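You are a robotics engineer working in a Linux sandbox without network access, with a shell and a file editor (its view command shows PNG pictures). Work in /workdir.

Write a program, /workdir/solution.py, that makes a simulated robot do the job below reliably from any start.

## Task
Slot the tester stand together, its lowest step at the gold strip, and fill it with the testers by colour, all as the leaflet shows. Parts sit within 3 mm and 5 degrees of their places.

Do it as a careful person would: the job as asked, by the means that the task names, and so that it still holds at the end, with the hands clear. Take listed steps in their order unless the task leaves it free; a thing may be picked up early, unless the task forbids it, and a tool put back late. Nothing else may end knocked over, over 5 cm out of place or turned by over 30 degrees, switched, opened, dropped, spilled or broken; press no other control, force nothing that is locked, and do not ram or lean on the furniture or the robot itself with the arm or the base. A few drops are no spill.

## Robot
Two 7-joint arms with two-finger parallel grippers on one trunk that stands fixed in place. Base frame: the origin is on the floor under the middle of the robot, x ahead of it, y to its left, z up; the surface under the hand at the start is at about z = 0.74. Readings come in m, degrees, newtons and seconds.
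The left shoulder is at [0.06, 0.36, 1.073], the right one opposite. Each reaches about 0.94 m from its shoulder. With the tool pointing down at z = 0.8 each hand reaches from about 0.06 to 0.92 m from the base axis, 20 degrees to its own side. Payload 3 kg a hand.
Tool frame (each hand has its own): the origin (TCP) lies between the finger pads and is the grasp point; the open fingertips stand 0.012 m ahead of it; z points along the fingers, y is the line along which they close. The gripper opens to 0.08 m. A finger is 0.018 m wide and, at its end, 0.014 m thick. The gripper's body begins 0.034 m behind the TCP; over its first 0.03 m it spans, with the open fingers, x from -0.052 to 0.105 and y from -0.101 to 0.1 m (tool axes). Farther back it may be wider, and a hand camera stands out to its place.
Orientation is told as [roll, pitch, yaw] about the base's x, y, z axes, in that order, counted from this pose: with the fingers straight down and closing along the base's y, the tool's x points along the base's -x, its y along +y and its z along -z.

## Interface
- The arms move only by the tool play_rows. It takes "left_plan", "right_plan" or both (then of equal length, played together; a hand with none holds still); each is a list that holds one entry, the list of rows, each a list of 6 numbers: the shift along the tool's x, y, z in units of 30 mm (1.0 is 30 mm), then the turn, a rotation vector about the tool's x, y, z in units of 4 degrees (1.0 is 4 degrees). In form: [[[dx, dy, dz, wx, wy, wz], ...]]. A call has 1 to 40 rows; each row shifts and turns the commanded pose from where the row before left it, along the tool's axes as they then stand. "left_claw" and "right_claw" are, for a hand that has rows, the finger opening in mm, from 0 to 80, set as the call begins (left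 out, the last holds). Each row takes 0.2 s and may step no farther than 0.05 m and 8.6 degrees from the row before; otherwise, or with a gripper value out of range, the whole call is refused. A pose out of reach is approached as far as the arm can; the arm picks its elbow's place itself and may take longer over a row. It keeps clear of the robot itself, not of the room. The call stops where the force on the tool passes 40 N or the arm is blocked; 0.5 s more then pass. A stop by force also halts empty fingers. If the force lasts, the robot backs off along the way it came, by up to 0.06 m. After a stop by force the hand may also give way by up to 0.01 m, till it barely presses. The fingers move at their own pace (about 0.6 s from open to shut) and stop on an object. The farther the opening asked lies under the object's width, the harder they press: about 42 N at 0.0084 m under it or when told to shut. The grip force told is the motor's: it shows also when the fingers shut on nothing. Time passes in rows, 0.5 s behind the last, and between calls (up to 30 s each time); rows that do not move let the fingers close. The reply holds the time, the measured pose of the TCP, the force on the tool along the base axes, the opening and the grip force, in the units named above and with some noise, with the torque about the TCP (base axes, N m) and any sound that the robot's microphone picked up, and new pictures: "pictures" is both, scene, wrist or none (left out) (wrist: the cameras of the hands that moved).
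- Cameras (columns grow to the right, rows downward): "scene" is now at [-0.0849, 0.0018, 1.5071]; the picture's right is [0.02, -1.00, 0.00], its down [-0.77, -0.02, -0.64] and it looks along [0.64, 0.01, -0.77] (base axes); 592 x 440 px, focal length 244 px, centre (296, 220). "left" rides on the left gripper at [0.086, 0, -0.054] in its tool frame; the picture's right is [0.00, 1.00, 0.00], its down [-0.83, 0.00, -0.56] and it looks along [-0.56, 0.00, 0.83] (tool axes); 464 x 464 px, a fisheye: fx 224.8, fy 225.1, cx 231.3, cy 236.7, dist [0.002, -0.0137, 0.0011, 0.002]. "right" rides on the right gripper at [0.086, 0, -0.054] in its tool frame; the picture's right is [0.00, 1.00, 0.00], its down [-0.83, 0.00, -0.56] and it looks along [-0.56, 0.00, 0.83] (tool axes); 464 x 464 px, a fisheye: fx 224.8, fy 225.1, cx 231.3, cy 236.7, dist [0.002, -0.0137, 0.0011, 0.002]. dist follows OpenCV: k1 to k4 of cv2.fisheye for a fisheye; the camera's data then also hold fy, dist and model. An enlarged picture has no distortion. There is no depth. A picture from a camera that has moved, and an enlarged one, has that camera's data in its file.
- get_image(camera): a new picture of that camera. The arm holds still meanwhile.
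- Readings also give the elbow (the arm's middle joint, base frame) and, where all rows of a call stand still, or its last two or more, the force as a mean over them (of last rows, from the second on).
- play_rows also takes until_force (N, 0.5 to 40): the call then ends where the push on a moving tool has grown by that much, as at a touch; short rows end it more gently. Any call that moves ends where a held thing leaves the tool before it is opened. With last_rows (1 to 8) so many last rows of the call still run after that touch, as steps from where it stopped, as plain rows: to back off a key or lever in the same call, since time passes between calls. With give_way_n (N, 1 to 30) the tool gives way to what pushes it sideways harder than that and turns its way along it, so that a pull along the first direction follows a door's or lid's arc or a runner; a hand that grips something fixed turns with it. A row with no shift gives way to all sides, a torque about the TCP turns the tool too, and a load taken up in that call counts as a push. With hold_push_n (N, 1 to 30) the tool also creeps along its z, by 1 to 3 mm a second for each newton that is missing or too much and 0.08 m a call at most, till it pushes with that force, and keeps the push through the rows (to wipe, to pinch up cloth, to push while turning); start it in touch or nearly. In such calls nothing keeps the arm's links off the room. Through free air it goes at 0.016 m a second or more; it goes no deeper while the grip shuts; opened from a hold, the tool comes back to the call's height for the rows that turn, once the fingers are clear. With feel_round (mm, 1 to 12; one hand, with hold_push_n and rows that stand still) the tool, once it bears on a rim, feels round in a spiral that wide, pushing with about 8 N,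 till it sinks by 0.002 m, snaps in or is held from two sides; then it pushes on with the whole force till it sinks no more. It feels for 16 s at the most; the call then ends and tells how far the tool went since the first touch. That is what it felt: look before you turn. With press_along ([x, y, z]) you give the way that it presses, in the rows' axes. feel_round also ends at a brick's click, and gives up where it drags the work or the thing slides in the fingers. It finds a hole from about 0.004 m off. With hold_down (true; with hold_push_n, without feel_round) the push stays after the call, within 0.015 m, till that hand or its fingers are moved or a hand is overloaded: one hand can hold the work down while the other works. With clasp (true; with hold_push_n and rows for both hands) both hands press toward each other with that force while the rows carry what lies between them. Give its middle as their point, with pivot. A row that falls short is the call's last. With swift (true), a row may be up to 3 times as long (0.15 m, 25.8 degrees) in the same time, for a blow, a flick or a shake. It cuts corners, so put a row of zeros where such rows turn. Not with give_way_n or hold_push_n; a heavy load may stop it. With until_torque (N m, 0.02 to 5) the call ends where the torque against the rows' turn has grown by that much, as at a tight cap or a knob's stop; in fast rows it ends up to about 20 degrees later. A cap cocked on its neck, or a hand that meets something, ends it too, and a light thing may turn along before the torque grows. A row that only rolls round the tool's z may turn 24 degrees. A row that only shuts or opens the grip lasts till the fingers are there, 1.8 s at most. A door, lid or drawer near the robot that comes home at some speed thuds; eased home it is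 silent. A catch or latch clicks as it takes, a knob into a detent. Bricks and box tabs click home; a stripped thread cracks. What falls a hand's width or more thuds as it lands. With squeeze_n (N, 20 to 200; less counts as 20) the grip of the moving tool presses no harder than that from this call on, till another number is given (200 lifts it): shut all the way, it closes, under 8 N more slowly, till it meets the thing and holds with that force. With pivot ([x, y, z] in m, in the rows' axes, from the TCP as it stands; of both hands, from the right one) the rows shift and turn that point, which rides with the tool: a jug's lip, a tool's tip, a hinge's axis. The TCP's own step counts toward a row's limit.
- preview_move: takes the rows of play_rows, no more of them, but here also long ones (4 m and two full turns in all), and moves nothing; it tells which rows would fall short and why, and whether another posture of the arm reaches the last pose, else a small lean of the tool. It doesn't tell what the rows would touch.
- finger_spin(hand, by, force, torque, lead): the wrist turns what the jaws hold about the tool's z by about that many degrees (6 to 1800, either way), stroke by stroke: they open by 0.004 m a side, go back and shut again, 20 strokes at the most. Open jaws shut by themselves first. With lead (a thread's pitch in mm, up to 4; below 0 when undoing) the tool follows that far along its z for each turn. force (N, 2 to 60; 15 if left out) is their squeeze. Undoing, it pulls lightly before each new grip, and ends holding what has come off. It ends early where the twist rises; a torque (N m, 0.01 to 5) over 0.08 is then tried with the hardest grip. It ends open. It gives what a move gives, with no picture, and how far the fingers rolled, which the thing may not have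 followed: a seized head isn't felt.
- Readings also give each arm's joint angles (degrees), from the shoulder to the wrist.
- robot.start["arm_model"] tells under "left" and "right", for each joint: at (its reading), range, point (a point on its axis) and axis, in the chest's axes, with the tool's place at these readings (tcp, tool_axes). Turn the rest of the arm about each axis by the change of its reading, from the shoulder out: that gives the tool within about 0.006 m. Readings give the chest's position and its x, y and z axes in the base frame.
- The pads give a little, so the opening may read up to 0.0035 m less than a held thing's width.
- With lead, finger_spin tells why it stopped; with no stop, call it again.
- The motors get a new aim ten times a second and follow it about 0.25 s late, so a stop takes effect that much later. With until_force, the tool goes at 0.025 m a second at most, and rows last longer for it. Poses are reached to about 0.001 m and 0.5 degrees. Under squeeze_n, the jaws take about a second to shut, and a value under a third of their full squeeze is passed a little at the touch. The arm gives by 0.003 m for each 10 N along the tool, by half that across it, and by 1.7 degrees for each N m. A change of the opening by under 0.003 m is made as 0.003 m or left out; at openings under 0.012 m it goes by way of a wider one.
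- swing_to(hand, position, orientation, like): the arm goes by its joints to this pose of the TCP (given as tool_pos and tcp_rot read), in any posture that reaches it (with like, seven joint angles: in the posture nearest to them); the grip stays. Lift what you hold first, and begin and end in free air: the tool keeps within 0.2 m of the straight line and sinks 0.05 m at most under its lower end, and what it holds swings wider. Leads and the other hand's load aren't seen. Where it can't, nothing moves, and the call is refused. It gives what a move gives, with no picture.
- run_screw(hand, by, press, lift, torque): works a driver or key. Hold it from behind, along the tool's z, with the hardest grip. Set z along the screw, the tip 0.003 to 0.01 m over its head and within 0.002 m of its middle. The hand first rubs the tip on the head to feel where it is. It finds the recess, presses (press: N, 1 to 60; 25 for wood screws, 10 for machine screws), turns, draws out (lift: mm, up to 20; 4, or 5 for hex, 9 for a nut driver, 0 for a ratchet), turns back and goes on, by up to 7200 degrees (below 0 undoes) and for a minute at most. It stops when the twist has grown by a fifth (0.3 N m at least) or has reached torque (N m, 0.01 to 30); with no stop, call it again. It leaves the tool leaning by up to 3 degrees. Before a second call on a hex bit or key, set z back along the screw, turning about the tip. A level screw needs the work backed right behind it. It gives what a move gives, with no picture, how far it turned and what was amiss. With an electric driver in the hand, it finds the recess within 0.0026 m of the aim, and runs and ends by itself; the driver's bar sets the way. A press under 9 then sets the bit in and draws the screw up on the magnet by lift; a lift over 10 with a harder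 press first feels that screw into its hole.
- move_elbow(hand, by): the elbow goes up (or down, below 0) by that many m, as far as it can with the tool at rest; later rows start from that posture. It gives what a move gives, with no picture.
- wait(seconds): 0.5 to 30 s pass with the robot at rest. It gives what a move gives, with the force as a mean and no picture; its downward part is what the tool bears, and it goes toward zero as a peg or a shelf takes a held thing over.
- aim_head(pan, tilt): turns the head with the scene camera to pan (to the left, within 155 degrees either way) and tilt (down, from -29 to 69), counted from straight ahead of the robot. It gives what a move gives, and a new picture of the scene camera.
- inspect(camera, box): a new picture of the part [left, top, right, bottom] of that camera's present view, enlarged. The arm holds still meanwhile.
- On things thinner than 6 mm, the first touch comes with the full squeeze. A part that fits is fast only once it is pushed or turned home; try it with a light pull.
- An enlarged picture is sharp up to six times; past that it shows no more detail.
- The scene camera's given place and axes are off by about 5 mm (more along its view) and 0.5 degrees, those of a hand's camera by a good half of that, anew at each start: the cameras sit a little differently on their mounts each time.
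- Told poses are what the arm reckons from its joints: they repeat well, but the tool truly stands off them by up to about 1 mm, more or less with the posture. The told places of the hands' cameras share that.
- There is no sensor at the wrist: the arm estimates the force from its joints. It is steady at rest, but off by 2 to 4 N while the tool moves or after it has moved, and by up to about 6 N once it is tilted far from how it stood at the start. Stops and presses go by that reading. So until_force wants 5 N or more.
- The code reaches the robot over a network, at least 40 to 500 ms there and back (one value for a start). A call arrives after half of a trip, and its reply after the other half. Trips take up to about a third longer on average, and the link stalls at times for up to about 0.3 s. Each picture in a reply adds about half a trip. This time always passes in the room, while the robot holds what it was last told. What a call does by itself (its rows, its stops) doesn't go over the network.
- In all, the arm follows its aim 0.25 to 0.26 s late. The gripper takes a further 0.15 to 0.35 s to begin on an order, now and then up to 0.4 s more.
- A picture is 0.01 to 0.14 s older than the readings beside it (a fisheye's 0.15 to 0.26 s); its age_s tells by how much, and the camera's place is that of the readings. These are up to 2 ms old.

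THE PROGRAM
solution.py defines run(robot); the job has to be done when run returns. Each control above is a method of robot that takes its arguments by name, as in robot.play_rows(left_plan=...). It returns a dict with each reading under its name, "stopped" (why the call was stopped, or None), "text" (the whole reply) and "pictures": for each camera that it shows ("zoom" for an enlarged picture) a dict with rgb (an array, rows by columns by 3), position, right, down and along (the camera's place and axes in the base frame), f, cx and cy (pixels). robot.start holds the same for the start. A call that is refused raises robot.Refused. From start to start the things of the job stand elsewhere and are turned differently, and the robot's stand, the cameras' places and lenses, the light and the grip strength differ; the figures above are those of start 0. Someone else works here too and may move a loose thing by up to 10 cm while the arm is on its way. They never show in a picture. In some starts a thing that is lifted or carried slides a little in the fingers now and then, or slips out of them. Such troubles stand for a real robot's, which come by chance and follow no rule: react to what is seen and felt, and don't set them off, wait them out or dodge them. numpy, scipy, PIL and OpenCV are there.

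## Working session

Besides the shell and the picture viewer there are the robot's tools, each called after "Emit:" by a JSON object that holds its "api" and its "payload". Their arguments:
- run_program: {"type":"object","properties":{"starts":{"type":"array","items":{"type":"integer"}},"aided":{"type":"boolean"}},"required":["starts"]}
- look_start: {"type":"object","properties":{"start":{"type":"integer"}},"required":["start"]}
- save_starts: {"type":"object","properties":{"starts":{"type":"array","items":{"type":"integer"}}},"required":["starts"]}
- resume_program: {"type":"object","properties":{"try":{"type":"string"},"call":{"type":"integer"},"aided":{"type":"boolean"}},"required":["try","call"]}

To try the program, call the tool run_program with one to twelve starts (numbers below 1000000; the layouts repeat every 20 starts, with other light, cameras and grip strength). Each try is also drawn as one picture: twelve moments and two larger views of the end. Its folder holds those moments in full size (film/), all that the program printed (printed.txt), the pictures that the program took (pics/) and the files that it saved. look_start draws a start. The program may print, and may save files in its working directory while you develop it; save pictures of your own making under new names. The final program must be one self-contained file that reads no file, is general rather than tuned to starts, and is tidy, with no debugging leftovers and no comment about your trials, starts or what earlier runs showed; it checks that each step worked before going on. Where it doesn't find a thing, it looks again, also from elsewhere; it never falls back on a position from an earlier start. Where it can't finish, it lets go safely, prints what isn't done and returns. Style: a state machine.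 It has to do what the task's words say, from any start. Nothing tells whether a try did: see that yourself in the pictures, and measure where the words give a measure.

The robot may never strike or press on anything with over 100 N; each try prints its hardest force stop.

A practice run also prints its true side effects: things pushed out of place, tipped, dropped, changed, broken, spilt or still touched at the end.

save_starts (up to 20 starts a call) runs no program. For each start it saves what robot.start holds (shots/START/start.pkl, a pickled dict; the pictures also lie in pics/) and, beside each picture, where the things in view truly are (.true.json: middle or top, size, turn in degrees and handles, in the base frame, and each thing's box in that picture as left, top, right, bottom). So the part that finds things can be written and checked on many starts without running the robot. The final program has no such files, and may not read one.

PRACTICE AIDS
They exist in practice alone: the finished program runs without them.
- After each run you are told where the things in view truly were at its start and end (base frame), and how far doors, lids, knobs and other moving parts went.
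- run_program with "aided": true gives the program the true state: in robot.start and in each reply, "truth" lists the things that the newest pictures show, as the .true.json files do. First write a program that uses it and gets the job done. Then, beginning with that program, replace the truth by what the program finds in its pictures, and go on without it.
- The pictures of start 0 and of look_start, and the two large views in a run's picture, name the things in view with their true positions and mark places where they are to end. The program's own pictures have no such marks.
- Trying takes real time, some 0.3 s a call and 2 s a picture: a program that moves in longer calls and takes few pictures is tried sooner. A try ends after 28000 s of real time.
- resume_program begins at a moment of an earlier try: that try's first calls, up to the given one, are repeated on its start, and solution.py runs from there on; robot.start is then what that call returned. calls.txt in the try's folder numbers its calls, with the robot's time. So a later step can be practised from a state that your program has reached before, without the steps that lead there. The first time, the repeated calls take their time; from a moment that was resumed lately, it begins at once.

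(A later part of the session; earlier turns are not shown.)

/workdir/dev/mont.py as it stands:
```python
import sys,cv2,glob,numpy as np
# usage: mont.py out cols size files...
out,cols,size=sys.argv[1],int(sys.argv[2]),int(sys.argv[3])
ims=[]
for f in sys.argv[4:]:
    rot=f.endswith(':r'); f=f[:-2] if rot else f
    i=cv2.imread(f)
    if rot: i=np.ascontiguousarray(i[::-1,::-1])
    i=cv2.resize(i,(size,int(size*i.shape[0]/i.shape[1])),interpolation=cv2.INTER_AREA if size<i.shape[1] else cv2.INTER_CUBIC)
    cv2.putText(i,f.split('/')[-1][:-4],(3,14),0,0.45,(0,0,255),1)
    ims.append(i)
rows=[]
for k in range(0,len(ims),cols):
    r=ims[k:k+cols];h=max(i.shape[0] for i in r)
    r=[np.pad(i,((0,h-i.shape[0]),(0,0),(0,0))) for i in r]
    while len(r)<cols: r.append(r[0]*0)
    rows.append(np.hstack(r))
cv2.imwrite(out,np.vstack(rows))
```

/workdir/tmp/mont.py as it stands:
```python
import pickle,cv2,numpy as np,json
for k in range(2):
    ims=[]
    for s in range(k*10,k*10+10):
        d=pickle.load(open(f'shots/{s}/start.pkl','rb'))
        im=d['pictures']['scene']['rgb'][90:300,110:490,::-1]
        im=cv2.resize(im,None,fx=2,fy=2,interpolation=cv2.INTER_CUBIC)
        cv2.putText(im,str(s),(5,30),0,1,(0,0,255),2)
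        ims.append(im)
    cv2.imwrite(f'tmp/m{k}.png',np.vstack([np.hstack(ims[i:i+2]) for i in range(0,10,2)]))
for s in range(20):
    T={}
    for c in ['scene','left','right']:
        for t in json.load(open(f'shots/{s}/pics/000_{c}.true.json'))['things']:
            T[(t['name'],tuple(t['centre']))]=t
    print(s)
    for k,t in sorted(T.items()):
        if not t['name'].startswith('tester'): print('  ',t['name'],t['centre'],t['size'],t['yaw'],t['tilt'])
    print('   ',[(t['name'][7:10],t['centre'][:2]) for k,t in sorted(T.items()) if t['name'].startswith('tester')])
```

Emit:
{"api": "run_program", "payload": {"starts": [200,202,204,205,211,212,214,218]}}

```text
start 200: the program ran to its end; ended at 308 s after 176 calls; force stops 0; side effects: none; picture: runs/032_start200/film.png
truly, at the start (base frame, m): stand plinth middle [0.588, -0.025, 0.753], turned -7.0 degrees; stepped cheek middle [0.635, -0.192, 0.82], turned 0.0 degrees; stepped cheek middle [0.634, -0.242, 0.82], turned 0.0 degrees; cross brace middle [0.634, -0.292, 0.766], turned 0.0 degrees; header sign middle [0.634, -0.342, 0.801], turned 0.0 degrees; tester pot middle [0.379, -0.223, 0.76], turned 20.0 degrees; tester pot middle [0.343, 0.102, 0.76], turned 78.0 degrees; tester pot middle [0.343, -0.374, 0.76], turned -153.0 degrees; pot shelf middle [0.561, 0.3, 0.746], turned 3.0 degrees; tester dropper middle [0.482, 0.5, 0.784], turned 134.0 degrees; tester dropper middle [0.405, -0.32, 0.784], turned -160.0 degrees; tester dropper middle [0.408, 0.093, 0.784], turned 99.0 degrees; tester dropper middle [0.409, -0.04, 0.784], turned -175.0 degrees; bottle shelf middle [0.566, 0.216, 0.746], turned 0.0 degrees; tester spray middle [0.394, 0.018, 0.784],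 turned -60.0 degrees; tester spray middle [0.588, -0.447, 0.784], turned 37.0 degrees
truly, at the end (base frame, m): stand plinth middle [0.588, -0.025, 0.753], turned -7.0 degrees; stepped cheek middle [0.482, -0.006, 0.826], turned 83.0 degrees; stepped cheek middle [0.696, -0.034, 0.826], turned 83.0 degrees; cross brace middle [0.589, -0.015, 0.797], turned -7.0 degrees; header sign middle [0.633, -0.341, 0.801], turned 0.0 degrees; tester pot middle [0.379, -0.223, 0.76], turned 20.0 degrees; tester pot middle [0.343, 0.102, 0.76], turned 78.0 degrees; tester pot middle [0.343, -0.374, 0.76], turned -153.0 degrees; pot shelf middle [0.579, -0.092, 0.792], turned -7.0 degrees; tester dropper middle [0.482, 0.5, 0.784], turned 134.0 degrees; tester dropper middle [0.405, -0.32, 0.784], turned -160.0 degrees; tester dropper middle [0.408, 0.093, 0.784], turned 99.0 degrees; tester dropper middle [0.409, -0.04, 0.784], turned -175.0 degrees; bottle shelf middle [0.566, 0.216, 0.746], turned 0.0 degrees; tester spray middle [0.394, 0.018, 0.784], turned -60.0 degrees; tester spray middle [0.588, -0.447, 0.784], turned 37.0 degrees
DROP left cheek 35.0
Not done: middle shelf, top shelf, header sign, pink spray, purple spray, teal spray, black spray, brown dropper, red dropper, orange dropper, blue dropper, white pot, yellow pot, green pot

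start 202: the program ran to its end; ended at 313 s after 178 calls; force stops 0; side effects: none; picture: runs/032_start202/film.png
truly, at the start (base frame, m): stand plinth middle [0.591, 0.016, 0.753], turned -101.0 degrees; stepped cheek middle [0.59, -0.181, 0.82], turned 2.0 degrees; stepped cheek middle [0.592, -0.231, 0.82], turned 2.0 degrees; cross brace middle [0.594, -0.281, 0.766], turned 2.0 degrees; header sign middle [0.596, -0.331, 0.801], turned 2.0 degrees; tester pot middle [0.433, -0.407, 0.76], turned -12.0 degrees; tester pot middle [0.34, 0.242, 0.76], turned -74.0 degrees; tester pot middle [0.373, -0.21, 0.76], turned 105.0 degrees; pot shelf middle [0.589, 0.322, 0.746], turned -1.0 degrees; tester dropper middle [0.413, 0.209, 0.784], turned -92.0 degrees; tester dropper middle [0.642, -0.395, 0.784], turned -61.0 degrees; tester dropper middle [0.346, -0.117, 0.784], turned 28.0 degrees; tester dropper middle [0.413, -0.121, 0.784], turned 5.0 degrees; bottle shelf middle [0.589, 0.222, 0.746], turned 2.0 degrees; tester spray middle [0.41, -0.046, 0.784], turned -177.0 degrees; tester spray middle [0.513, -0.436, 0.784], turned -116.0 degrees
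truly, at the end (base frame, m): stand plinth middle [0.591, 0.016, 0.753], turned -101.0 degrees; stepped cheek middle [0.617, 0.121, 0.826], turned -11.0 degrees; stepped cheek middle [0.575, -0.091, 0.826], turned -11.0 degrees; cross brace middle [0.601, 0.014, 0.797], turned 79.0 degrees; header sign middle [0.597, -0.33, 0.801], turned -178.0 degrees; tester pot middle [0.433, -0.407, 0.76], turned -12.0 degrees; tester pot middle [0.34, 0.242, 0.76], turned -74.0 degrees; tester pot middle [0.373, -0.21, 0.76], turned 105.0 degrees; pot shelf middle [0.525, 0.029, 0.792], turned 79.0 degrees; tester dropper middle [0.413, 0.209, 0.784], turned -92.0 degrees; tester dropper middle [0.642, -0.395, 0.784], turned -61.0 degrees; tester dropper middle [0.346, -0.117, 0.784], turned 28.0 degrees; tester dropper middle [0.413, -0.121, 0.784], turned 5.0 degrees; bottle shelf middle [0.589, 0.222, 0.746], turned 2.0 degrees; tester spray middle [0.41, -0.046, 0.784], turned -177.0 degrees; tester spray middle [0.513, -0.436, 0.784], turned -116.0 degrees
DROP right cheek 15.0
Not done: middle shelf, top shelf, header sign, pink spray, purple spray, teal spray, black spray, brown dropper, red dropper, orange dropper, blue dropper, white pot, yellow pot, green pot

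start 204: the program ran to its end; ended at 294 s after 163 calls; force stops 0; side effects: none; picture: runs/032_start204/film.png
truly, at the start (base frame, m): stand plinth middle [0.592, -0.071, 0.753], turned -86.0 degrees; stepped cheek middle [0.632, -0.265, 0.82], turned -1.0 degrees; stepped cheek middle [0.631, -0.315, 0.82], turned -1.0 degrees; cross brace middle [0.63, -0.365, 0.766], turned -1.0 degrees; header sign middle [0.628, -0.415, 0.801], turned -1.0 degrees; tester pot middle [0.422, -0.031, 0.76], turned 132.0 degrees; tester pot middle [0.355, 0.161, 0.76], turned -76.0 degrees; tester pot middle [0.347, -0.376, 0.76], turned 179.0 degrees; pot shelf middle [0.604, 0.214, 0.746], turned 0.0 degrees; tester dropper middle [0.401, 0.284, 0.784], turned -179.0 degrees; tester dropper middle [0.407, -0.422, 0.784], turned -167.0 degrees; tester dropper middle [0.33, -0.268, 0.784], turned 80.0 degrees; tester dropper middle [0.373, 0.098, 0.784], turned -157.0 degrees; bottle shelf middle [0.567, 0.128, 0.746], turned -2.0 degrees; tester spray middle [0.424, -0.296, 0.784], turned 43.0 degrees; tester spray middle [0.353, -0.158, 0.784], turned 22.0 degrees
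truly, at the end (base frame, m): stand plinth middle [0.592, -0.071, 0.753], turned -86.0 degrees; stepped cheek middle [0.59, 0.037, 0.826], turned 4.0 degrees; stepped cheek middle [0.605, -0.179, 0.826], turned 4.0 degrees; cross brace middle [0.603, -0.071, 0.797], turned 94.0 degrees; header sign middle [0.57, 0.225, 0.795], turned -180.0 degrees; tester pot middle [0.422, -0.031, 0.76], turned 132.0 degrees; tester pot middle [0.355, 0.161, 0.76], turned -76.0 degrees; tester pot middle [0.347, -0.376, 0.76], turned 179.0 degrees; pot shelf middle [0.525, -0.076, 0.792], turned -86.0 degrees; tester dropper middle [0.401, 0.284, 0.784], turned -179.0 degrees; tester dropper middle [0.407, -0.422, 0.784], turned -167.0 degrees; tester dropper middle [0.33, -0.268, 0.784], turned 80.0 degrees; tester dropper middle [0.373, 0.098, 0.784], turned -157.0 degrees; bottle shelf middle [0.567, 0.128, 0.746], turned -2.0 degrees; tester spray middle [0.424, -0.296, 0.784], turned 43.0 degrees; tester spray middle [0.353, -0.158, 0.784], turned 22.0 degrees
DROP header sign 100.0
Not done: middle shelf, top shelf, header sign, pink spray, purple spray, teal spray, black spray, brown dropper, red dropper, orange dropper, blue dropper, white pot, yellow pot, green pot

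start 205: the program ran to its end; ended at 297 s after 177 calls; force stops 0; side effects: none; picture: runs/032_start205/film.png
truly, at the start (base frame, m): stand plinth middle [0.597, 0.009, 0.753], turned -97.0 degrees; stepped cheek middle [0.617, -0.207, 0.82], turned 3.0 degrees; stepped cheek middle [0.619, -0.257, 0.82], turned 3.0 degrees; cross brace middle [0.621, -0.307, 0.766], turned 3.0 degrees; header sign middle [0.624, -0.357, 0.801], turned 3.0 degrees; tester pot middle [0.418, -0.169, 0.76], turned 30.0 degrees; tester pot middle [0.471, 0.387, 0.76], turned -69.0 degrees; tester pot middle [0.43, -0.333, 0.76], turned 40.0 degrees; pot shelf middle [0.58, 0.306, 0.746], turned -1.0 degrees; tester dropper middle [0.375, 0.309, 0.784], turned 77.0 degrees; tester dropper middle [0.374, -0.233, 0.784], turned 12.0 degrees; tester dropper middle [0.379, 0.141, 0.784], turned 161.0 degrees; tester dropper middle [0.405, -0.053, 0.784], turned -148.0 degrees; bottle shelf middle [0.586, 0.216, 0.746], turned -6.0 degrees; tester spray middle [0.329, 0.001, 0.784], turned -26.0 degrees; tester spray middle [0.328, -0.108, 0.784], turned 114.0 degrees
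truly, at the end (base frame, m): stand plinth middle [0.597, 0.009, 0.753], turned -96.0 degrees; stepped cheek middle [0.615, 0.116, 0.826], turned -6.0 degrees; stepped cheek middle [0.59, -0.099, 0.826], turned -6.0 degrees; cross brace middle [0.607, 0.008, 0.797], turned 84.0 degrees; header sign middle [0.623, -0.357, 0.801], turned 3.0 degrees; tester pot middle [0.418, -0.169, 0.76], turned 30.0 degrees; tester pot middle [0.471, 0.387, 0.76], turned -69.0 degrees; tester pot middle [0.43, -0.333, 0.76], turned 40.0 degrees; pot shelf middle [0.53, 0.017, 0.792], turned 83.0 degrees; tester dropper middle [0.375, 0.309, 0.784], turned 77.0 degrees; tester dropper middle [0.374, -0.233, 0.784], turned 12.0 degrees; tester dropper middle [0.379, 0.141, 0.784], turned 161.0 degrees; tester dropper middle [0.405, -0.053, 0.784], turned -148.0 degrees; bottle shelf middle [0.586, 0.216, 0.746], turned -6.0 degrees; tester spray middle [0.329, 0.001, 0.784], turned -26.0 degrees; tester spray middle [0.328, -0.108, 0.784], turned 114.0 degrees
DROP header sign 60.0
Not done: middle shelf, top shelf, header sign, pink spray, purple spray, teal spray, black spray, brown dropper, red dropper, orange dropper, blue dropper, white pot, yellow pot, green pot

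start 211: the program ran to its end; ended at 279 s after 157 calls; force stops 0; side effects: none; picture: runs/032_start211/film.png
truly, at the start (base frame, m): stand plinth middle [0.571, 0.074, 0.753], turned -91.0 degrees; stepped cheek middle [0.568, -0.104, 0.82], turned -1.0 degrees; stepped cheek middle [0.567, -0.154, 0.82], turned -1.0 degrees; cross brace middle [0.567, -0.204, 0.766], turned -1.0 degrees; header sign middle [0.566, -0.254, 0.801], turned -1.0 degrees; tester pot middle [0.348, -0.343, 0.76], turned -50.0 degrees; tester pot middle [0.388, 0.333, 0.76], turned -71.0 degrees; tester pot middle [0.541, -0.355, 0.76], turned -126.0 degrees; pot shelf middle [0.599, 0.345, 0.746], turned -2.0 degrees; tester dropper middle [0.404, 0.399, 0.784], turned -51.0 degrees; tester dropper middle [0.727, -0.377, 0.784], turned -26.0 degrees; tester dropper middle [0.384, 0.082, 0.784], turned 112.0 degrees; tester dropper middle [0.339, -0.157, 0.784], turned 93.0 degrees; bottle shelf middle [0.567, 0.259, 0.746], turned 1.0 degrees; tester spray middle [0.343, 0.451, 0.784], turned -124.0 degrees; tester spray middle [0.377, -0.274, 0.784], turned -12.0 degrees
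truly, at the end (base frame, m): stand plinth middle [0.571, 0.074, 0.753], turned -91.0 degrees; stepped cheek middle [0.579, 0.182, 0.826], turned -1.0 degrees; stepped cheek middle [0.574, -0.034, 0.826], turned -2.0 degrees; cross brace middle [0.581, 0.074, 0.797], turned -92.0 degrees; header sign middle [0.567, -0.254, 0.801], turned -1.0 degrees; tester pot middle [0.348, -0.343, 0.76], turned -50.0 degrees; tester pot middle [0.388, 0.333, 0.76], turned -71.0 degrees; tester pot middle [0.541, -0.355, 0.76], turned -126.0 degrees; pot shelf middle [0.504, 0.076, 0.792], turned 88.0 degrees; tester dropper middle [0.404, 0.399, 0.784], turned -51.0 degrees; tester dropper middle [0.727, -0.377, 0.784], turned -26.0 degrees; tester dropper middle [0.384, 0.082, 0.784], turned 112.0 degrees; tester dropper middle [0.339, -0.157, 0.784], turned 93.0 degrees; bottle shelf middle [0.567, 0.259, 0.746], turned 1.0 degrees; tester spray middle [0.343, 0.451, 0.784], turned -124.0 degrees; tester spray middle [0.377, -0.274, 0.784], turned -12.0 degrees
DROP left cheek 100.0
Not done: middle shelf, top shelf, header sign, pink spray, purple spray, teal spray, black spray, brown dropper, red dropper, orange dropper, blue dropper, white pot, yellow pot, green pot

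start 212: the program ran to its end; ended at 344 s after 178 calls; force stops 0; side effects: none; picture: runs/032_start212/film.png
truly, at the start (base frame, m): stand plinth middle [0.711, -0.055, 0.753], turned -94.0 degrees; stepped cheek middle [0.73, -0.243, 0.82], turned -2.0 degrees; stepped cheek middle [0.728, -0.293, 0.82], turned -2.0 degrees; cross brace middle [0.726, -0.343, 0.766], turned -2.0 degrees; header sign middle [0.724, -0.393, 0.801], turned -2.0 degrees; tester pot middle [0.524, -0.293, 0.76], turned 112.0 degrees; tester pot middle [0.514, 0.035, 0.76], turned 54.0 degrees; tester pot middle [0.684, -0.507, 0.76], turned -111.0 degrees; pot shelf middle [0.685, 0.255, 0.746], turned 0.0 degrees; tester dropper middle [0.5, 0.396, 0.784], turned -51.0 degrees; tester dropper middle [0.437, -0.289, 0.784], turned 110.0 degrees; tester dropper middle [0.463, 0.254, 0.784], turned -34.0 degrees; tester dropper middle [0.514, -0.08, 0.784], turned 135.0 degrees; bottle shelf middle [0.642, 0.162, 0.746], turned -10.0 degrees; tester spray middle [0.469, 0.142, 0.784], turned 156.0 degrees; tester spray middle [0.433, -0.36, 0.784], turned 166.0 degrees
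truly, at the end (base frame, m): stand plinth middle [0.711, -0.055, 0.753], turned -94.0 degrees; stepped cheek middle [0.723, 0.053, 0.826], turned -3.0 degrees; stepped cheek middle [0.71, -0.163, 0.826], turned -4.0 degrees; cross brace middle [0.722, -0.055, 0.797], turned 87.0 degrees; header sign middle [0.724, -0.393, 0.801], turned -2.0 degrees; tester pot middle [0.524, -0.293, 0.76], turned 112.0 degrees; tester pot middle [0.514, 0.035, 0.76], turned 54.0 degrees; tester pot middle [0.684, -0.507, 0.76], turned -111.0 degrees; pot shelf middle [0.644, -0.051, 0.792], turned 86.0 degrees; tester dropper middle [0.5, 0.396, 0.784], turned -51.0 degrees; tester dropper middle [0.437, -0.289, 0.784], turned 110.0 degrees; tester dropper middle [0.463, 0.254, 0.784], turned -34.0 degrees; tester dropper middle [0.514, -0.08, 0.784], turned 135.0 degrees; bottle shelf middle [0.642, 0.162, 0.746], turned -10.0 degrees; tester spray middle [0.469, 0.142, 0.784], turned 156.0 degrees; tester spray middle [0.433, -0.36, 0.784], turned 166.0 degrees
DROP header sign 0.0
Not done: middle shelf, top shelf, header sign, pink spray, purple spray, teal spray, black spray, brown dropper, red dropper, orange dropper, blue dropper, white pot, yellow pot, green pot

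start 214: the program ran to its end; ended at 340 s after 164 calls; force stops 0; side effects: none; picture: runs/032_start214/film.png
truly, at the start (base frame, m): stand plinth middle [0.649, -0.038, 0.753], turned -92.0 degrees; stepped cheek middle [0.65, -0.238, 0.82], turned 6.0 degrees; stepped cheek middle [0.655, -0.288, 0.82], turned 6.0 degrees; cross brace middle [0.66, -0.338, 0.766], turned 6.0 degrees; header sign middle [0.665, -0.387, 0.801], turned 6.0 degrees; tester pot middle [0.461, -0.042, 0.76], turned -29.0 degrees; tester pot middle [0.484, 0.047, 0.76], turned -168.0 degrees; tester pot middle [0.411, -0.291, 0.76], turned -173.0 degrees; pot shelf middle [0.611, 0.235, 0.746], turned 10.0 degrees; tester dropper middle [0.433, 0.419, 0.784], turned -33.0 degrees; tester dropper middle [0.44, -0.413, 0.784], turned 98.0 degrees; tester dropper middle [0.447, 0.127, 0.784], turned -22.0 degrees; tester dropper middle [0.398, -0.003, 0.784], turned -102.0 degrees; bottle shelf middle [0.652, 0.144, 0.746], turned 0.0 degrees; tester spray middle [0.631, 0.437, 0.784], turned 58.0 degrees; tester spray middle [0.437, -0.208, 0.784], turned -48.0 degrees
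truly, at the end (base frame, m): stand plinth middle [0.649, -0.038, 0.753], turned -92.0 degrees; stepped cheek middle [0.658, 0.07, 0.826], turned -2.0 degrees; stepped cheek middle [0.651, -0.146, 0.826], turned -2.0 degrees; cross brace middle [0.659, -0.038, 0.797], turned 88.0 degrees; header sign middle [0.596, 0.351, 0.807], turned 0.0 degrees; tester pot middle [0.461, -0.042, 0.76], turned -29.0 degrees; tester pot middle [0.484, 0.047, 0.76], turned -168.0 degrees; tester pot middle [0.411, -0.291, 0.76], turned -173.0 degrees; pot shelf middle [0.582, -0.035, 0.792], turned -92.0 degrees; tester dropper middle [0.433, 0.419, 0.784], turned -33.0 degrees; tester dropper middle [0.44, -0.413, 0.784], turned 98.0 degrees; tester dropper middle [0.447, 0.127, 0.784], turned -22.0 degrees; tester dropper middle [0.398, -0.003, 0.784], turned -102.0 degrees; bottle shelf middle [0.652, 0.144, 0.746], turned 0.0 degrees; tester spray middle [0.631, 0.437, 0.784], turned 58.0 degrees; tester spray middle [0.437, -0.208, 0.784], turned -48.0 degrees
DROP header sign 15.0
Not done: middle shelf, top shelf, header sign, pink spray, purple spray, teal spray, black spray, brown dropper, red dropper, orange dropper, blue dropper, white pot, yellow pot, green pot

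start 218: the program ran to its end; ended at 239 s after 102 calls; force stops 0; side effects: none; picture: runs/032_start218/film.png
truly, at the start (base frame, m): stand plinth middle [0.611, 0.053, 0.753], turned -91.0 degrees; stepped cheek middle [0.599, -0.161, 0.82], turned 5.0 degrees; stepped cheek middle [0.603, -0.211, 0.82], turned 5.0 degrees; cross brace middle [0.607, -0.261, 0.766], turned 5.0 degrees; header sign middle [0.611, -0.31, 0.801], turned 5.0 degrees; tester pot middle [0.379, -0.019, 0.76], turned -38.0 degrees; tester pot middle [0.425, 0.202, 0.76], turned -33.0 degrees; tester pot middle [0.393, -0.205, 0.76], turned -125.0 degrees; pot shelf middle [0.603, 0.349, 0.746], turned 2.0 degrees; tester dropper middle [0.359, 0.268, 0.784], turned 36.0 degrees; tester dropper middle [0.458, -0.38, 0.784], turned 132.0 degrees; tester dropper middle [0.425, 0.341, 0.784], turned 88.0 degrees; tester dropper middle [0.374, -0.113, 0.784], turned 41.0 degrees; bottle shelf middle [0.613, 0.259, 0.746], turned 0.0 degrees; tester spray middle [0.441, 0.28, 0.784], turned 103.0 degrees; tester spray middle [0.37, 0.127, 0.784], turned 140.0 degrees
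truly, at the end (base frame, m): stand plinth middle [0.611, 0.053, 0.753], turned -91.0 degrees; stepped cheek middle [0.604, -0.187, 0.828], turned 5.0 degrees; stepped cheek middle [0.603, -0.216, 0.821], turned 5.0 degrees; cross brace middle [0.607, -0.261, 0.766], turned 5.0 degrees; header sign middle [0.611, -0.31, 0.801], turned 5.0 degrees; tester pot middle [0.379, -0.019, 0.76], turned -38.0 degrees; tester pot middle [0.425, 0.202, 0.76], turned -33.0 degrees; tester pot middle [0.393, -0.205, 0.76], turned -125.0 degrees; pot shelf middle [0.603, 0.349, 0.746], turned 2.0 degrees; tester dropper middle [0.359, 0.268, 0.784], turned 36.0 degrees; tester dropper middle [0.458, -0.38, 0.784], turned 132.0 degrees; tester dropper middle [0.425, 0.341, 0.784], turned 88.0 degrees; tester dropper middle [0.374, -0.113, 0.784], turned 41.0 degrees; bottle shelf middle [0.613, 0.259, 0.746], turned 0.0 degrees; tester spray middle [0.441, 0.28, 0.784], turned 103.0 degrees; tester spray middle [0.37, 0.127, 0.784], turned 140.0 degrees
DROP left cheek 100.0
Not done: left cheek, right cheek, cross brace, pot shelf, middle shelf, top shelf, header sign, pink spray, purple spray, teal spray, black spray, brown dropper, red dropper, orange dropper, blue dropper, white pot, yellow pot, green pot
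```

```bash
cd /workdir; grep -v "fit " runs/032_start200/log.txt | tail -60 | cut -c1-200
```

```text
249.6 #147     play_ l 1 {'left_claw': 34.0} [ 469.7   56.3 1048.9] [ -0.2 -20.2 -89.7] F [ 2.4 -0.2 -0.1] gap 33.7  
250.8 #148     play_ l 3  [ 470.    90.7 1143. ] [ -0.2 -20.2 -89.7] F [ 0.7 -0.1 -1. ] gap 33.7  
253.9 #149     swing l 0  [ 359.7  599.7 1130.1] [ -0.2 -28.  -72. ] F [ 2.  -0.1  0.2] gap 33.7  
253.9 #149 STATE choose
253.9 #149 STATE take pot shelf left turn 180 grip [1] seating True
257.0 #150     swing r 0  [ 359.6 -599.9 1129.7] [  0.  -28.1  42. ] F [ 1.4  0.7 -1.1] gap 5.6  
259.5 #151     swing l 0  [529.9 299.6 859.4] [  0.    0.2 -87.1] F [ 1.8  0.3 -0.5] gap 33.7  
260.8 #152     play_ l 3 {'left_claw': 35.0} [529.8 300.1 859.5] [  0.    0.1 -87.1] F [ 1.9  0.1 -0.5] gap 33.7  
260.8 #152    LOOK left 152
262.6 #153     play_ l 4  [528.  298.6 793.6] [  0.    0.1 -87.1] F [-0.7 -0.1  0.5] gap 33.7  
264.6 #154     play_ l 1 {'until_force': 10} [528.2 298.7 757.4] [  0.    0.1 -87.1] F [-0.1 -1.3  0.3] gap 33.7  
265.8 #155     play_ l 1 {'left_claw': 0.0} [528.  298.8 757.3] [  0.    0.  -87.1] F [-0.3 -1.3  0.2] gap 25.5  
267.0 #156     play_ l 3  [528.3 298.5 781.7] [  0.    0.1 -87.1] F [ 0.  -0.1 -1.1] gap 25.5  
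267.0 #156 STATE put pot shelf left turn 180 grip [1] seating True
268.6 #157     play_ l 4  [528.1 298.6 949.5] [ -0.1   0.1 -87.1] F [ 0.5  0.  -0.4] gap 25.5  
270.6 #158     swing l 0  [547.  -89.2 949.8] [  0.1   0.1 -97.4] F [ 1.5 -0.1 -1.4] gap 25.5  
271.6 #159     play_ l 2  [547.7 -88.7 950.1] [  0.1   0.1 -97.4] F [ 1.   0.5 -1.5] gap 25.5  
271.6 #159    LOOK left 159
273.9 #160     play_ l 5  [547.1 -88.1 848.4] [  0.2  -0.4 -97.4] F [ 0.5 -1.7  0.6] gap 25.5  
275.3 #161     play_ l 1 {'until_force': 9} [546.6 -87.9 827.6] [  0.1  -0.4 -97.4] F [ 1.  -0.4 -1. ] gap 25.5  
276.3 #162     play_ l 2  [546.8 -88.  828. ] [  0.2  -0.4 -97.4] F [ 0.7 -0.6 -0.6] gap 25.5  
276.3 #162    LOOK left 162
277.6 #163     play_ l 2  [546.8 -88.2 820.9] [  0.4   0.2 -97.4] F [-0.9 -0.9 -0.3] gap 25.5  
279.0 #164     play_ l 1 {'until_force': 14} [547.4 -88.2 802.9] [  0.3   0.2 -97.3] F [0.3 0.9 3.8] gap 25.5  
280.0 #165     play_ l 2  [547.4 -88.3 802.9] [  0.4   0.2 -97.3] F [-0.4  1.5  6.4] gap 25.5  
280.0 #165    LOOK left 165
280.0 #165    SLIDE pot shelf l True end-home [0.3 0.1 0.1] miss 0.6 fails 0
282.1 #166     play_ l 1 {'left_claw': 34.5} [547.5 -88.3 802.9] [  0.4   0.2 -97.3] F [0.8 0.4 0.6] gap 34.8  
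282.1 #166 STATE check
283.7 #167     play_ l 5  [546.9 -88.8 855.3] [  0.4   0.1 -97.3] F [ 0.5 -0.1  0.5] gap 34.8  
283.7 #167    LOOK left 167
283.7 #167    SEATED pot shelf q 0.93 h 0.9
283.7 #167 STATE choose
283.7 #167 STATE choose
283.7 #167 STATE choose
283.7 #167 STATE choose
283.7 #167 STATE choose
283.7 #167 STATE choose
283.7 #167 STATE choose
283.7 #167 STATE choose
283.7 #167 STATE choose
283.7 #167 STATE choose
283.7 #167 STATE choose
283.7 #167 STATE choose
283.7 #167 STATE choose
283.7 #167 STATE finish
283.7 #167 STATE lay_down
292.8 #168     swing l 0  [ 602.5  370.  1018.3] [ -8.4  -8.6 -80.6] F [ 0.5 -0.3 -0.1] gap 34.8  
294.9 #169     swing l 0  [ 359.7  600.3 1130.6] [  0.2 -28.1 -71.8] F [ 1.4 -0.2 -0.6] gap 34.8  
297.9 #170     swing r 0  [ 688.7 -342.   910.4] [ -0.1 -19.9 179.6] F [-0.2 -0.1 -0.8] gap 5.6  
298.9 #171     play_ r 2  [ 688.7 -342.1  910.6] [  0.  -19.9 179.5] F [-0.4  0.  -1.4] gap 5.6  
298.9 #171    LOOK right 171
300.2 #172     play_ r 3  [ 688.4 -341.9  877.9] [ -0.1 -20.1 179.5] F [ 0.3  0.1 -0.6] gap 5.6  
302.9 #173     play_ r 2 {'until_force': 9} [ 688.3 -342.   834.5] [  0.  -20.3 179.5] F [-0.1  0.4 -1. ] gap 5.6 STOP the force on the tool changed by as much as was asked 
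304.4 #174     play_ r 1 {'right_claw': 14.0} [ 688.3 -342.   834.5] [  0.  -20.3 179.5] F [0.4 0.2 0.1] gap 13.7  
305.6 #175     play_ r 3  [ 687.8 -342.5  889. ] [  0.  -20.1 179.5] F [0.2 2.5 1.2] gap 13.7  
305.6 #175 STATE choose
305.6 #175 STATE finish
308.1 #176     swing r 0  [ 360.  -600.4 1129.8] [ -0.1 -28.   72.1] F [-0.3 -0.8 -0.2] gap 13.7  
308.1 #176 STATE report
```

```bash
cd /workdir; grep -v "fit " runs/032_start218/log.txt | sed -n '/DROP left/,$p' | cut -c1-200 | head -120
```

```text
 61.0 #26 DROP left cheek 100.0
 62.1 #27     play_ r 3  [ 627.9 -157.7  948.9] [ -0.1 -20.    4.8] F [-0.7  0.3 -1.7] gap 8.6  
 63.3 #28     play_ r 3 {'right_claw': 12.6} [ 628.1 -158.1 1068.8] [ -0.1 -20.    4.8] F [-1.9  2.2 -1.1] gap 12.8  heard: thud
 64.4 #29     play_ r 1 {'right_claw': 0.0} [ 628.2 -158.1 1068.7] [ -0.1 -20.    4.8] F [-1.7  2.2 -0.3] gap 0.0  
 64.4 #29 STATE recover
 65.9 #30 STATE failed left cheek
 65.9 #30 STATE choose
 65.9 #30 STATE search
 66.7 #31     play_ l 1  [ 360.1  599.9 1129.9] [  0.1 -27.8 -72.1] F [-0.6  0.   1.6] gap 79.9  
 67.4 #32     play_ r 1  [ 628.1 -158.1 1068.8] [ -0.1 -20.    4.8] F [-1.8  2.3 -0.4] gap 0.0  
 68.9 #33     swing r 0  [ 619.   -62.7 1005.2] [ -0.1  10.1 -30.3] F [-1.3 -1.2 -0.2] gap 0.0  
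 69.8 #34     play_ r 2  [ 619.1  -62.7 1005.7] [  0.   10.  -30.2] F [-1.7 -0.5 -0.4] gap 0.0  
 69.8 #34    LOOK right 34
 73.1 #35     swing r 0  [ 606.3 -248.1 1005.3] [ 0.   9.8 69.6] F [-0.9  0.9  0.7] gap 0.0  
 74.0 #36     play_ r 2  [ 606.2 -247.9 1005.4] [ 0.   9.9 69.5] F [-0.9  0.8  0.9] gap 0.0  
 74.0 #36    LOOK right 36
 76.7 #37     swing r 0  [ 359.6 -600.2 1130. ] [ -0.2 -27.8  72.2] F [-1.1  0.3  0.1] gap 0.0  
 77.7 #39    SIDE scene 39 f 1006
 77.7 #39    BOARD left cheek False 
 87.0 #40     swing r 0  [ 623.1 -139.7 1005.4] [  0.   10.1 -36.5] F [-2.8 -0.6  0.5] gap 0.0  
 88.0 #41     play_ r 2  [ 623.1 -139.9 1005.4] [  0.   10.1 -36.5] F [-2.8 -0.3  0.5] gap 0.0  
 88.0 #41    LOOK right 41
 91.2 #42     swing r 0  [ 615.2 -323.5 1005.7] [ 0.2 10.  61.7] F [-0.4  0.2  0.9] gap 0.0  
 92.1 #43     play_ r 2  [ 615.3 -323.3 1005.5] [ 0.2 10.  61.6] F [-0.4  0.   0.8] gap 0.0  
 92.1 #43    LOOK right 43
 94.7 #44     swing r 0  [ 359.6 -600.8 1129.7] [  0.  -28.1  71.8] F [-1.3  0.   0.2] gap 0.0  
 95.8 #46    SIDE scene 46 f 1006
 95.8 #46    BOARD left cheek False 
105.6 #47     swing l 0  [ 629.3  179.3 1005.4] [-0.1  9.9 40.3] F [1.8 0.  2.1] gap 79.9  
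106.6 #48     play_ l 2  [ 629.2  179.4 1005.6] [-0.1  9.9 40.3] F [1.8 0.  2.2] gap 79.9  
106.6 #48    LOOK left 48
109.8 #49     swing l 0  [ 607.6  -81.5 1005.8] [  0.1  10.1 -97. ] F [2.3 0.2 0.2] gap 79.9  
110.8 #50     play_ l 2  [ 607.7  -81.3 1005.7] [  0.2  10.1 -96.9] F [2.2 0.3 0.1] gap 79.9  
110.8 #50    LOOK left 50
113.0 #51     swing l 0  [ 610.5  381.9 1096.7] [-11.4  -6.4 -83.1] F [1.3 0.5 0.3] gap 79.9  
115.1 #52     swing l 0  [ 360.1  600.4 1129.5] [  0.2 -28.1 -72.1] F [-0.4  1.1  1.9] gap 79.9  
116.1 #54    SIDE scene 54 f 1006
116.1 #54    BOARD left cheek False 
116.1 #54 STATE choose
116.1 #54 STATE search
124.5 #55     play_ l 1  [ 359.9  600.4 1129.7] [  0.1 -28.  -72.1] F [0.2 1.2 1.8] gap 79.9  
125.3 #56     play_ r 1  [ 359.9 -600.2 1130. ] [  0.2 -28.   71.8] F [-1.1 -0.3  0.3] gap 0.0  
130.3 #57     swing r 0  [ 618.6  -62.9 1005.7] [  0.   10.1 -29.9] F [-1.4 -1.1  0.2] gap 0.0  
131.2 #58     play_ r 2  [ 618.5  -63.1 1005.7] [  0.   10.1 -29.8] F [-1.2 -1.5  0. ] gap 0.0  
131.2 #58    LOOK right 58
134.4 #59     swing r 0  [ 606.4 -248.1 1006.1] [ 0.1 10.  69.7] F [-2.   0.   1.4] gap 0.0  
135.4 #60     play_ r 2  [ 606.3 -247.8 1005.6] [ 0.1 10.  69.6] F [-1.7 -0.2  1.2] gap 0.0  
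135.4 #60    LOOK right 60
138.0 #61     swing r 0  [ 359.8 -600.5 1129.9] [  0.  -28.2  72. ] F [-1.3  0.8  0.2] gap 0.0  
139.0 #63    SIDE scene 63 f 1006
139.0 #63    BOARD left cheek False 
148.7 #64     swing r 0  [ 623.3 -140.  1005.3] [  0.    9.8 -36.4] F [-1.5  0.  -0.3] gap 0.0  
149.7 #65     play_ r 2  [ 623.4 -140.2 1005.5] [  0.1   9.9 -36.4] F [-1.4  0.1 -0.2] gap 0.0  
149.7 #65    LOOK right 65
152.8 #66     swing r 0  [ 615.4 -323.4 1005.7] [ 0.2  9.9 61.7] F [-0.9  0.4  0.8] gap 0.0  
153.8 #67     play_ r 2  [ 615.4 -323.3 1005.8] [ 0.1  9.9 61.6] F [-1.   0.3  0.7] gap 0.0  
153.8 #67    LOOK right 67
156.5 #68     swing r 0  [ 360.2 -600.3 1130.2] [ -0.1 -27.9  72.1] F [-0.8  1.6 -1.2] gap 0.0  
157.6 #70    SIDE scene 70 f 1006
157.6 #70    BOARD left cheek False 
166.9 #71     swing l 0  [ 628.6  179.6 1005.4] [ 0.1  9.9 40.1] F [-0.2 -0.3  0.7] gap 79.9  
167.9 #72     play_ l 2  [ 628.6  179.8 1005.5] [ 0.1  9.9 40. ] F [-0.2 -0.2  0.8] gap 79.9  
167.9 #72    LOOK left 72
171.1 #73     swing l 0  [ 607.   -80.9 1005.9] [  0.1   9.8 -97.3] F [ 1.6  0.8 -0.7] gap 79.9  
172.1 #74     play_ l 2  [ 606.9  -80.8 1006.1] [  0.2   9.8 -97.2] F [ 1.5  0.8 -0.6] gap 79.9  
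172.1 #74    LOOK left 74
174.3 #75     swing l 0  [ 610.3  381.4 1096.6] [-11.2  -6.3 -83.2] F [0.1 0.3 0.4] gap 79.9  
176.4 #76     swing l 0  [ 359.9  600.8 1130.2] [  0.  -27.9 -72.1] F [-0.9 -0.4  1.3] gap 79.9  
177.4 #78    SIDE scene 78 f 1006
177.4 #78    BOARD left cheek False 
177.4 #78 STATE choose
177.4 #78 STATE search
185.7 #79     play_ l 1  [ 359.9  599.9 1130.1] [  0.1 -27.9 -72.2] F [-0.1 -0.5  0.6] gap 79.9  
186.4 #80     play_ r 1  [ 360.  -600.3 1130.3] [ -0.1 -27.8  72. ] F [-1.4  1.  -1.6] gap 0.0  
191.4 #81     swing r 0  [ 618.2  -62.6 1005.8] [ -0.1   9.9 -30.1] F [-0.9 -0.8  0.6] gap 0.0  
192.4 #82     play_ r 2  [ 618.3  -62.9 1006.1] [  0.    9.9 -30.1] F [-1.1 -0.8  0.7] gap 0.0  
192.4 #82    LOOK right 82
195.6 #83     swing r 0  [ 606.3 -248.  1005.2] [ 0.2 10.2 69.5] F [-0.9  1.2  0.2] gap 0.0  
196.5 #84     play_ r 2  [ 606.4 -247.8 1005.3] [ 0.1 10.2 69.4] F [-1.1  1.  -0.1] gap 0.0  
196.5 #84    LOOK right 84
199.2 #85     swing r 0  [ 359.4 -599.7 1129.7] [ -0.2 -28.   72.2] F [-0.7 -0.2 -0.2] gap 0.0  
200.2 #87    SIDE scene 87 f 1006
200.2 #87    BOARD left cheek False 
209.4 #88     swing r 0  [ 623.2 -139.5 1005.6] [ -0.2  10.  -36.4] F [-1.4 -1.5  1. ] gap 0.0  
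210.4 #89     play_ r 2  [ 623.3 -139.8 1005.8] [ -0.2  10.  -36.4] F [-1.4 -1.3  0.9] gap 0.0  
210.4 #89    LOOK right 89
213.6 #90     swing r 0  [ 614.7 -323.7 1006. ] [ 0.1 10.1 61.5] F [-0.6  0.6 -0.1] gap 0.0  
214.5 #91     play_ r 2  [ 614.7 -323.5 1005.8] [ 0.1 10.2 61.5] F [-0.8  0.5  0. ] gap 0.0  
214.5 #91    LOOK right 91
217.1 #92     swing r 0  [ 359.5 -599.7 1130.2] [ -0.1 -28.   72.1] F [ 0.3 -0.4  0.9] gap 0.0  
218.2 #94    SIDE scene 94 f 1006
218.2 #94    BOARD left cheek False 
227.8 #95     swing l 0  [ 629.4  179.1 1005.6] [ 0.1 10.1 40.2] F [-0.3  0.6  1.6] gap 79.9  
228.7 #96     play_ l 2  [ 629.4  179.2 1005.6] [ 0.1 10.2 40.2] F [0.  0.7 1.5] gap 79.9  
228.7 #96    LOOK left 96
232.0 #97     swing l 0  [ 607.   -81.8 1006.1] [  0.   10.  -97.2] F [ 2.2 -0.2  1.4] gap 79.9  
232.9 #98     play_ l 2  [ 607.   -81.7 1006.1] [  0.   10.  -97.1] F [ 2.2 -0.3  1.4] gap 79.9  
232.9 #98    LOOK left 98
235.2 #99     swing l 0  [ 611.   382.3 1097. ] [-11.   -6.8 -83.3] F [-0.4  0.6  0.8] gap 79.9  
237.4 #100     swing l 0  [ 359.5  599.5 1130. ] [  0.2 -28.1 -72.1] F [ 0.1 -0.1  2. ] gap 79.9  
238.4 #102    SIDE scene 102 f 1006
238.4 #102    BOARD left cheek False 
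238.4 #102 STATE choose
238.4 #102 STATE finish
238.4 #102 STATE report
```

```bash
cd /workdir; cat tmp/st.py; grep -E "find|STATE" runs/032_start200/log.txt | head -70 | cut -c1-160
```

```text
# load a Job from a job_###.pkl (offline)
exec(open('/workdir/dev/dbg.py').read())
np.set_printoptions(precision=1,suppress=True,linewidth=200)
class R:
    class Refused(Exception): pass
def set_arm(a,pose,gap=None):
    j=a.chain.solve([pose])[0][0]; ang=Rotation.from_matrix((pose@inverse(DOWN))[:3,:3]).as_euler('xyz',degrees=True)
    a.link.reply=dict(a.link.reply,**{a.side+'_tool_pos':pose[:3,3]/1000,a.side+'_tcp_rot':ang,a.side+'_joint angles':j}); a.aim=pose
    if gap is not None: a.link.reply[a.side+'_finger_gap']=gap/1000
def job_of(d,n):
    st=pickle.load(open(f'/workdir/runs/{d}/job_{n:03d}.pkl','rb')); s=int(d.split('start')[1])%20
    r=R(); r.start=pickle.load(open(f'/workdir/shots/{s}/start.pkl','rb')); r.start.update(st['start']); J=Job(r)
    nm=lambda p:getattr(p,'name',getattr(p,'side',None)); P={nm(x):x for x in J.world.things+J.arms}; P[None]=None
    for k,(l,p,f) in st['things'].items(): P[k].local,P[k].parent,P[k].grasped,P[k].grip=l,P[p],l,(P[k].grips or [None])[0]
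    for a,c,m in zip(J.arms,st['corr'],st['aim']): a.camera_correction=c; set_arm(a,m)
    J.scene_correction,J.world.table,J.workplace=st['scene'],st['table'].reshape(-1,2),st['workplace']
    return J,P
  0.0 #0 STATE survey
  9.6 #5    find plinth True [587.4 -23.5 766.   -6.5]  
  9.6 #5    find rack True [ 637.3 -265.   760.     0.3]  
  9.6 #5    find leaflet True [739.4 338.8 740.   -0.8]  
 43.6 #20    find rack True [ 633.5 -267.5  760.    -0.6]  
 43.6 #20    find leaflet True [746.5 335.2 740.   -1.4]  
 43.6 #20    find pot shelf True [561.5 301.4 740.    2.7]  
 43.6 #20    find middle shelf True [587.4 405.3 740.   -1.8]  
 43.6 #20    find top shelf True [587.4 405.3 740.   -1.8]  
 43.6 #20    find pink spray True [393.7  18.  740.   -0. ]  
 43.6 #20    find purple spray True [ 587.2 -448.2  740.     0. ]  
 43.6 #20    find teal spray True [555.3 136.8 740.    0. ]  
 43.6 #20    find black spray True [ 318.5 -230.5  740.     0. ]  
 43.6 #20    find brown dropper True [482.9 501.9 740.    0. ]  
 43.6 #20    find red dropper True [ 403.2 -320.1  740.     0. ]  
 43.6 #20    find orange dropper True [407.7  93.5 740.    0. ]  
 43.6 #20    find blue dropper True [408.5 -40.1 740.    0. ]  
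 43.6 #20    find white pot True [ 377.5 -223.2  740.     0. ]  
 43.6 #20    find yellow pot True [342.7 102.7 740.    0. ]  
 43.6 #20    find green pot True [ 341.3 -374.   740.     0. ]  
 43.6 #20 STATE look_for 
 43.6 #20 STATE choose
 43.6 #20 STATE take left cheek right turn 0 grip [0] seating True
 67.7 #29 STATE recover
 69.3 #30 STATE failed left cheek
 69.3 #30 STATE choose
 69.3 #30 STATE search
 81.9 #39 STATE choose
 81.9 #39 STATE take left cheek right turn 0 grip [0] seating True
 98.1 #45 STATE put left cheek right turn 0 grip [0] seating True
118.8 #61 STATE check
121.7 #64 STATE choose
121.7 #64 STATE take right cheek right turn 0 grip [1] seating True
133.2 #71 STATE put right cheek right turn 0 grip [1] seating True
153.6 #87 STATE check
156.5 #90 STATE choose
156.5 #90 STATE take header sign right turn 180 grip [0] seating False
168.6 #97 STATE choose
168.6 #97 STATE hand_over
191.0 #110 STATE choose
191.0 #110 STATE take cross brace right turn 0 grip [0] seating True
205.6 #117 STATE put cross brace right turn 0 grip [0] seating True
225.2 #133 STATE check
228.0 #136 STATE choose
228.0 #136 STATE hand_over
253.9 #149 STATE choose
253.9 #149 STATE take pot shelf left turn 180 grip [1] seating True
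267.0 #156 STATE put pot shelf left turn 180 grip [1] seating True
282.1 #166 STATE check
283.7 #167 STATE choose
283.7 #167 STATE choose
283.7 #167 STATE choose
283.7 #167 STATE choose
283.7 #167 STATE choose
283.7 #167 STATE choose
283.7 #167 STATE choose
283.7 #167 STATE choose
283.7 #167 STATE choose
283.7 #167 STATE choose
283.7 #167 STATE choose
283.7 #167 STATE choose
283.7 #167 STATE choose
283.7 #167 STATE finish
283.7 #167 STATE lay_down
305.6 #175 STATE choose
305.6 #175 STATE finish
308.1 #176 STATE report
```

View /workdir/runs/032_start200/film.png

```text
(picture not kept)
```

```bash
cd /workdir; diff tmp/src_ctx10/25_finding.py src/25_finding.py; cat tmp/drops.py; ls tmp/bench*; cat tmp/bench.py
```

```text
15a16
>     least_quality: float = 0.0  # of the edges' fit
51c52
<     def find(self, views, blockers, area, count=3):
---
>     def find(self, views, blockers, area):
52a54
>         count = 10 if isinstance(self.shape, Turned) else 3
57,58c59,60
<             known = any(np.linalg.norm((spot @ self.rest - pose)[:3, 3]) < 20 for _, pose in found)
<             if score > 0.25 and not known and np.mean(clearance(skin[:, None], blockers) < 1) < 0.15:
---
>             known = any(distance(spot @ self.rest, pose) < 20 for _, pose in found)
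>             if score > 0.25 and not known and np.mean(clearance(skin[:, None], blockers) < -1) < 0.15:
61c63,64
<                 found.append((score * fit.quality * min(1, 0.4 + fit.shown), fit.pose))
---
>                 if fit.quality > self.least_quality:
>                     found.append((score * fit.quality * min(1, 0.4 + fit.shown), fit.pose))
84c87
<     return Looks(shape, np.eye(4), range(1), [(materials, 1.2, inside), (materials, -1, around)])
---
>     return Looks(shape, np.eye(4), range(1), [(materials, 1.2, inside), (materials, -1, around)], 0.44)
96c99,113
<     return Looks(shape, shift(-half, 0, radius) @ turn(y=90), range(0, 360, 8), patches)
---
>     return Looks(shape, shift(-half, 0, radius) @ turn(y=90), range(0, 360, 8), patches, 0.48)
> 
> 
> def board_looks(shape, materials):
>     """A board that has fallen on the table or on the rack: on its lower edge, or flat on either face."""
>     rim = shape.samples[np.abs(shape.samples[:, 3, 1]) > 0.9][::7]
>     outline, outward = rim[:, 0] * (1, 0, 1), rim[:, 2]
>     top = outline[outward[:, 2] > 0.9]
>     upright = [(1.2, top), (-0.35, top + (0, 10, 0)), (-0.35, top - (0, 10, 0))]
>     flat = [(1, outline - 6 * outward), (-0.8, outline + 8 * outward)]
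>     for level in (0, 20):
>         for roll, patches, step in ((0, upright, 2), (90, flat, 4), (-90, flat, 4)):
>             rest = shift(z=level - apply(turn(x=roll), shape.skin)[:, 2].min()) @ turn(x=roll)
>             yield Looks(shape, rest, range(0, 360, step),
>                         [(materials, weight, apply(rest, points).round(1)) for weight, points in patches])
exec(open('/workdir/tmp/st.py').read())
def undump(d):
    v=View.__new__(View); v.rgb=d['rgb'].astype(np.float32)/255
    for k in('pose','told','focal','centre','distortion'): setattr(v,k,d[k])
    v.size=np.array(v.rgb.shape[1::-1]); v.hand=[Solid(*s) for s in d['hand']]; return v
def drop_of(d):
    D=pickle.load(open(f'/workdir/runs/{d}/drop.pkl','rb')); J,P=job_of(d,D['call'])
    return J,P,P[D['name']],[undump(v) for v in D['views']],D
tmp/bench.py
tmp/bench0.pkl
tmp/bench1.pkl
tmp/bench_lib.py
tmp/bench_show.py
exec(open('/workdir/tmp/bench_lib.py').read())
print(len(runs),'runs'); out=[]
for d in runs[int(sys.argv[1])::2]:
    J,P,views=survey_of(d); W=J.world; L=int(d.split('start')[1])%20
    for t in W.testers: t.forget()
    for t in W.testers:
        b=W.solids(); true=TRUE.get((L,t.name))
        if true is None: print('no truth',d,t.name); continue
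        c=[]
        for m,p in t.looks.find(views,b,W.table,count=10):
            sc=t.looks.score(views,p,b); f=fit_pose(t.shape,views,p,(1,1,0,0,0,0),b,jumps=0); c.append((m,sc,f.quality,f.shown,np.linalg.norm(p[:2,3]-true),*p[:2,3]))
        out.append((d,t.name,c,t.looks.score(views,shift(*true,740),b)))
        t.set(shift(*true,740))
pickle.dump(out,open(f'/workdir/tmp/bench{sys.argv[1]}.pkl','wb'))
```

```bash
cd /workdir; python3 dev/mont.py tmp/m.png 2 640 runs/032_start218/ov_034.jpg runs/032_start218/ov_036.jpg runs/032_start218/ov_039.jpg runs/032_start218/ov_043.jpg; grep -E "fit CHEEK" runs/032_start218/log.txt | sed -n 1,30p | cut -c1-150
```

```text
 77.7 #39       fit CHEEK pr 5 d [-0.7 -1.8 -0.  -0.   0.  -2.4] q 0.12 547 1.5
 77.7 #39       fit CHEEK pr 5 d [ 3.5 -7.1  0.   0.  -0.  -1.2] q 0.09 821 2.2
 77.7 #39       fit CHEEK pr 5 d [11.9 -0.3  0.  -0.   0.  -2.4] q 0.16 659 1.9
 77.7 #39       fit CHEEK pr 5 d [ 3.   1.7 -0.   0.  -0.  -3.9] q 0.19 656 1.9
 77.7 #39       fit CHEEK pr 5 d [ 0.7  1.7 -0.  -0.  -0.   1.8] q 0.16 864 2.4
 77.7 #39       fit CHEEK pr 8 d [ 2.5 -3.9  0.5  4.3 -6.6 -0. ] q 0.13 818 2.2
 77.7 #39       fit CHEEK pr 8 d [-4.7 -1.1 -0.2  0.3  0.5  0.1] q 0.13 866 2.4
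 77.7 #39       fit CHEEK pr 8 d [-2.3 -0.1  4.2 -1.2 -0.6 -0.4] q 0.13 857 2.4
 77.7 #39       fit CHEEK pr 8 d [ 5.6 -2.6 -3.7  1.8  3.2  0.9] q 0.19 670 1.9
 77.7 #39       fit CHEEK pr 8 d [-11.   -2.9   0.1  -2.7  -0.4  -1.7] q 0.15 541 1.5
 77.7 #39       fit CHEEK pr 8 d [-0.7 -0.   5.6 -0.5  1.4 -0.3] q 0.18 641 1.8
 95.8 #46       fit CHEEK pr 5 d [ 2.7  4.6 -0.   0.  -0.   4.9] q 0.18 549 1.5
 95.8 #46       fit CHEEK pr 5 d [-1.2 -2.1  0.  -0.   0.  -2.5] q 0.17 448 1.3
 95.8 #46       fit CHEEK pr 5 d [-8.3  1.3  0.  -0.  -0.  -2.3] q 0.16 895 2.4
 95.8 #46       fit CHEEK pr 5 d [-8.1 -2.  -0.   0.  -0.   0.5] q 0.10 772 2.1
 95.8 #46       fit CHEEK pr 5 d [ 8.2 -1.1  0.  -0.   0.  -0.2] q 0.15 871 2.4
 95.8 #46       fit CHEEK pr 5 d [ 6.5  4.4  0.   0.   0.  -1. ] q 0.14 986 2.7
 95.8 #46       fit CHEEK pr 5 d [ 0.3  4.6  0.  -0.   0.  -0.9] q 0.24 638 1.9
 95.8 #46       fit CHEEK pr 8 d [-10.1  -1.1  -1.3   4.   -1.    0.2] q 0.11 805 2.2
 95.8 #46       fit CHEEK pr 8 d [-0.2 -0.   1.  -4.2 -1.8  0. ] q 0.13 807 2.3
 95.8 #46       fit CHEEK pr 8 d [ 1.   2.7 -6.   1.  -1.6 -0.9] q 0.12 793 2.2
 95.8 #46       fit CHEEK pr 8 d [-15.7   1.2   0.1   3.9   3.4   0.3] q 0.20 624 1.7
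 95.8 #46       fit CHEEK pr 8 d [ 3.5  2.4  1.   1.9 -3.5  2.1] q 0.25 512 1.4
 95.8 #46       fit CHEEK pr 8 d [-1.  -0.7  0.5 -0.3  0.4 -1.8] q 0.25 564 1.6
116.1 #54       fit CHEEK pr 5 d [ 1.2  2.   0.   0.  -0.   2. ] q 0.17 435 1.2
116.1 #54       fit CHEEK pr 5 d [ 8.4 -0.8 -0.   0.  -0.   2.9] q 0.20 391 1.1
116.1 #54       fit CHEEK pr 5 d [ 6.8 -5.4 -0.  -0.  -0.  -4.2] q 0.19 350 1.0
116.1 #54       fit CHEEK pr 5 d [ 1.4  1.1  0.   0.  -0.  -4.4] q 0.32 311 0.9
116.1 #54       fit CHEEK pr 5 d [-6.7  5.4 -0.   0.  -0.  -5.1] q 0.27 315 1.0
116.1 #54       fit CHEEK pr 5 d [-4.2  1.1  0.  -0.   0.   3.3] q 0.10 315 0.9
```

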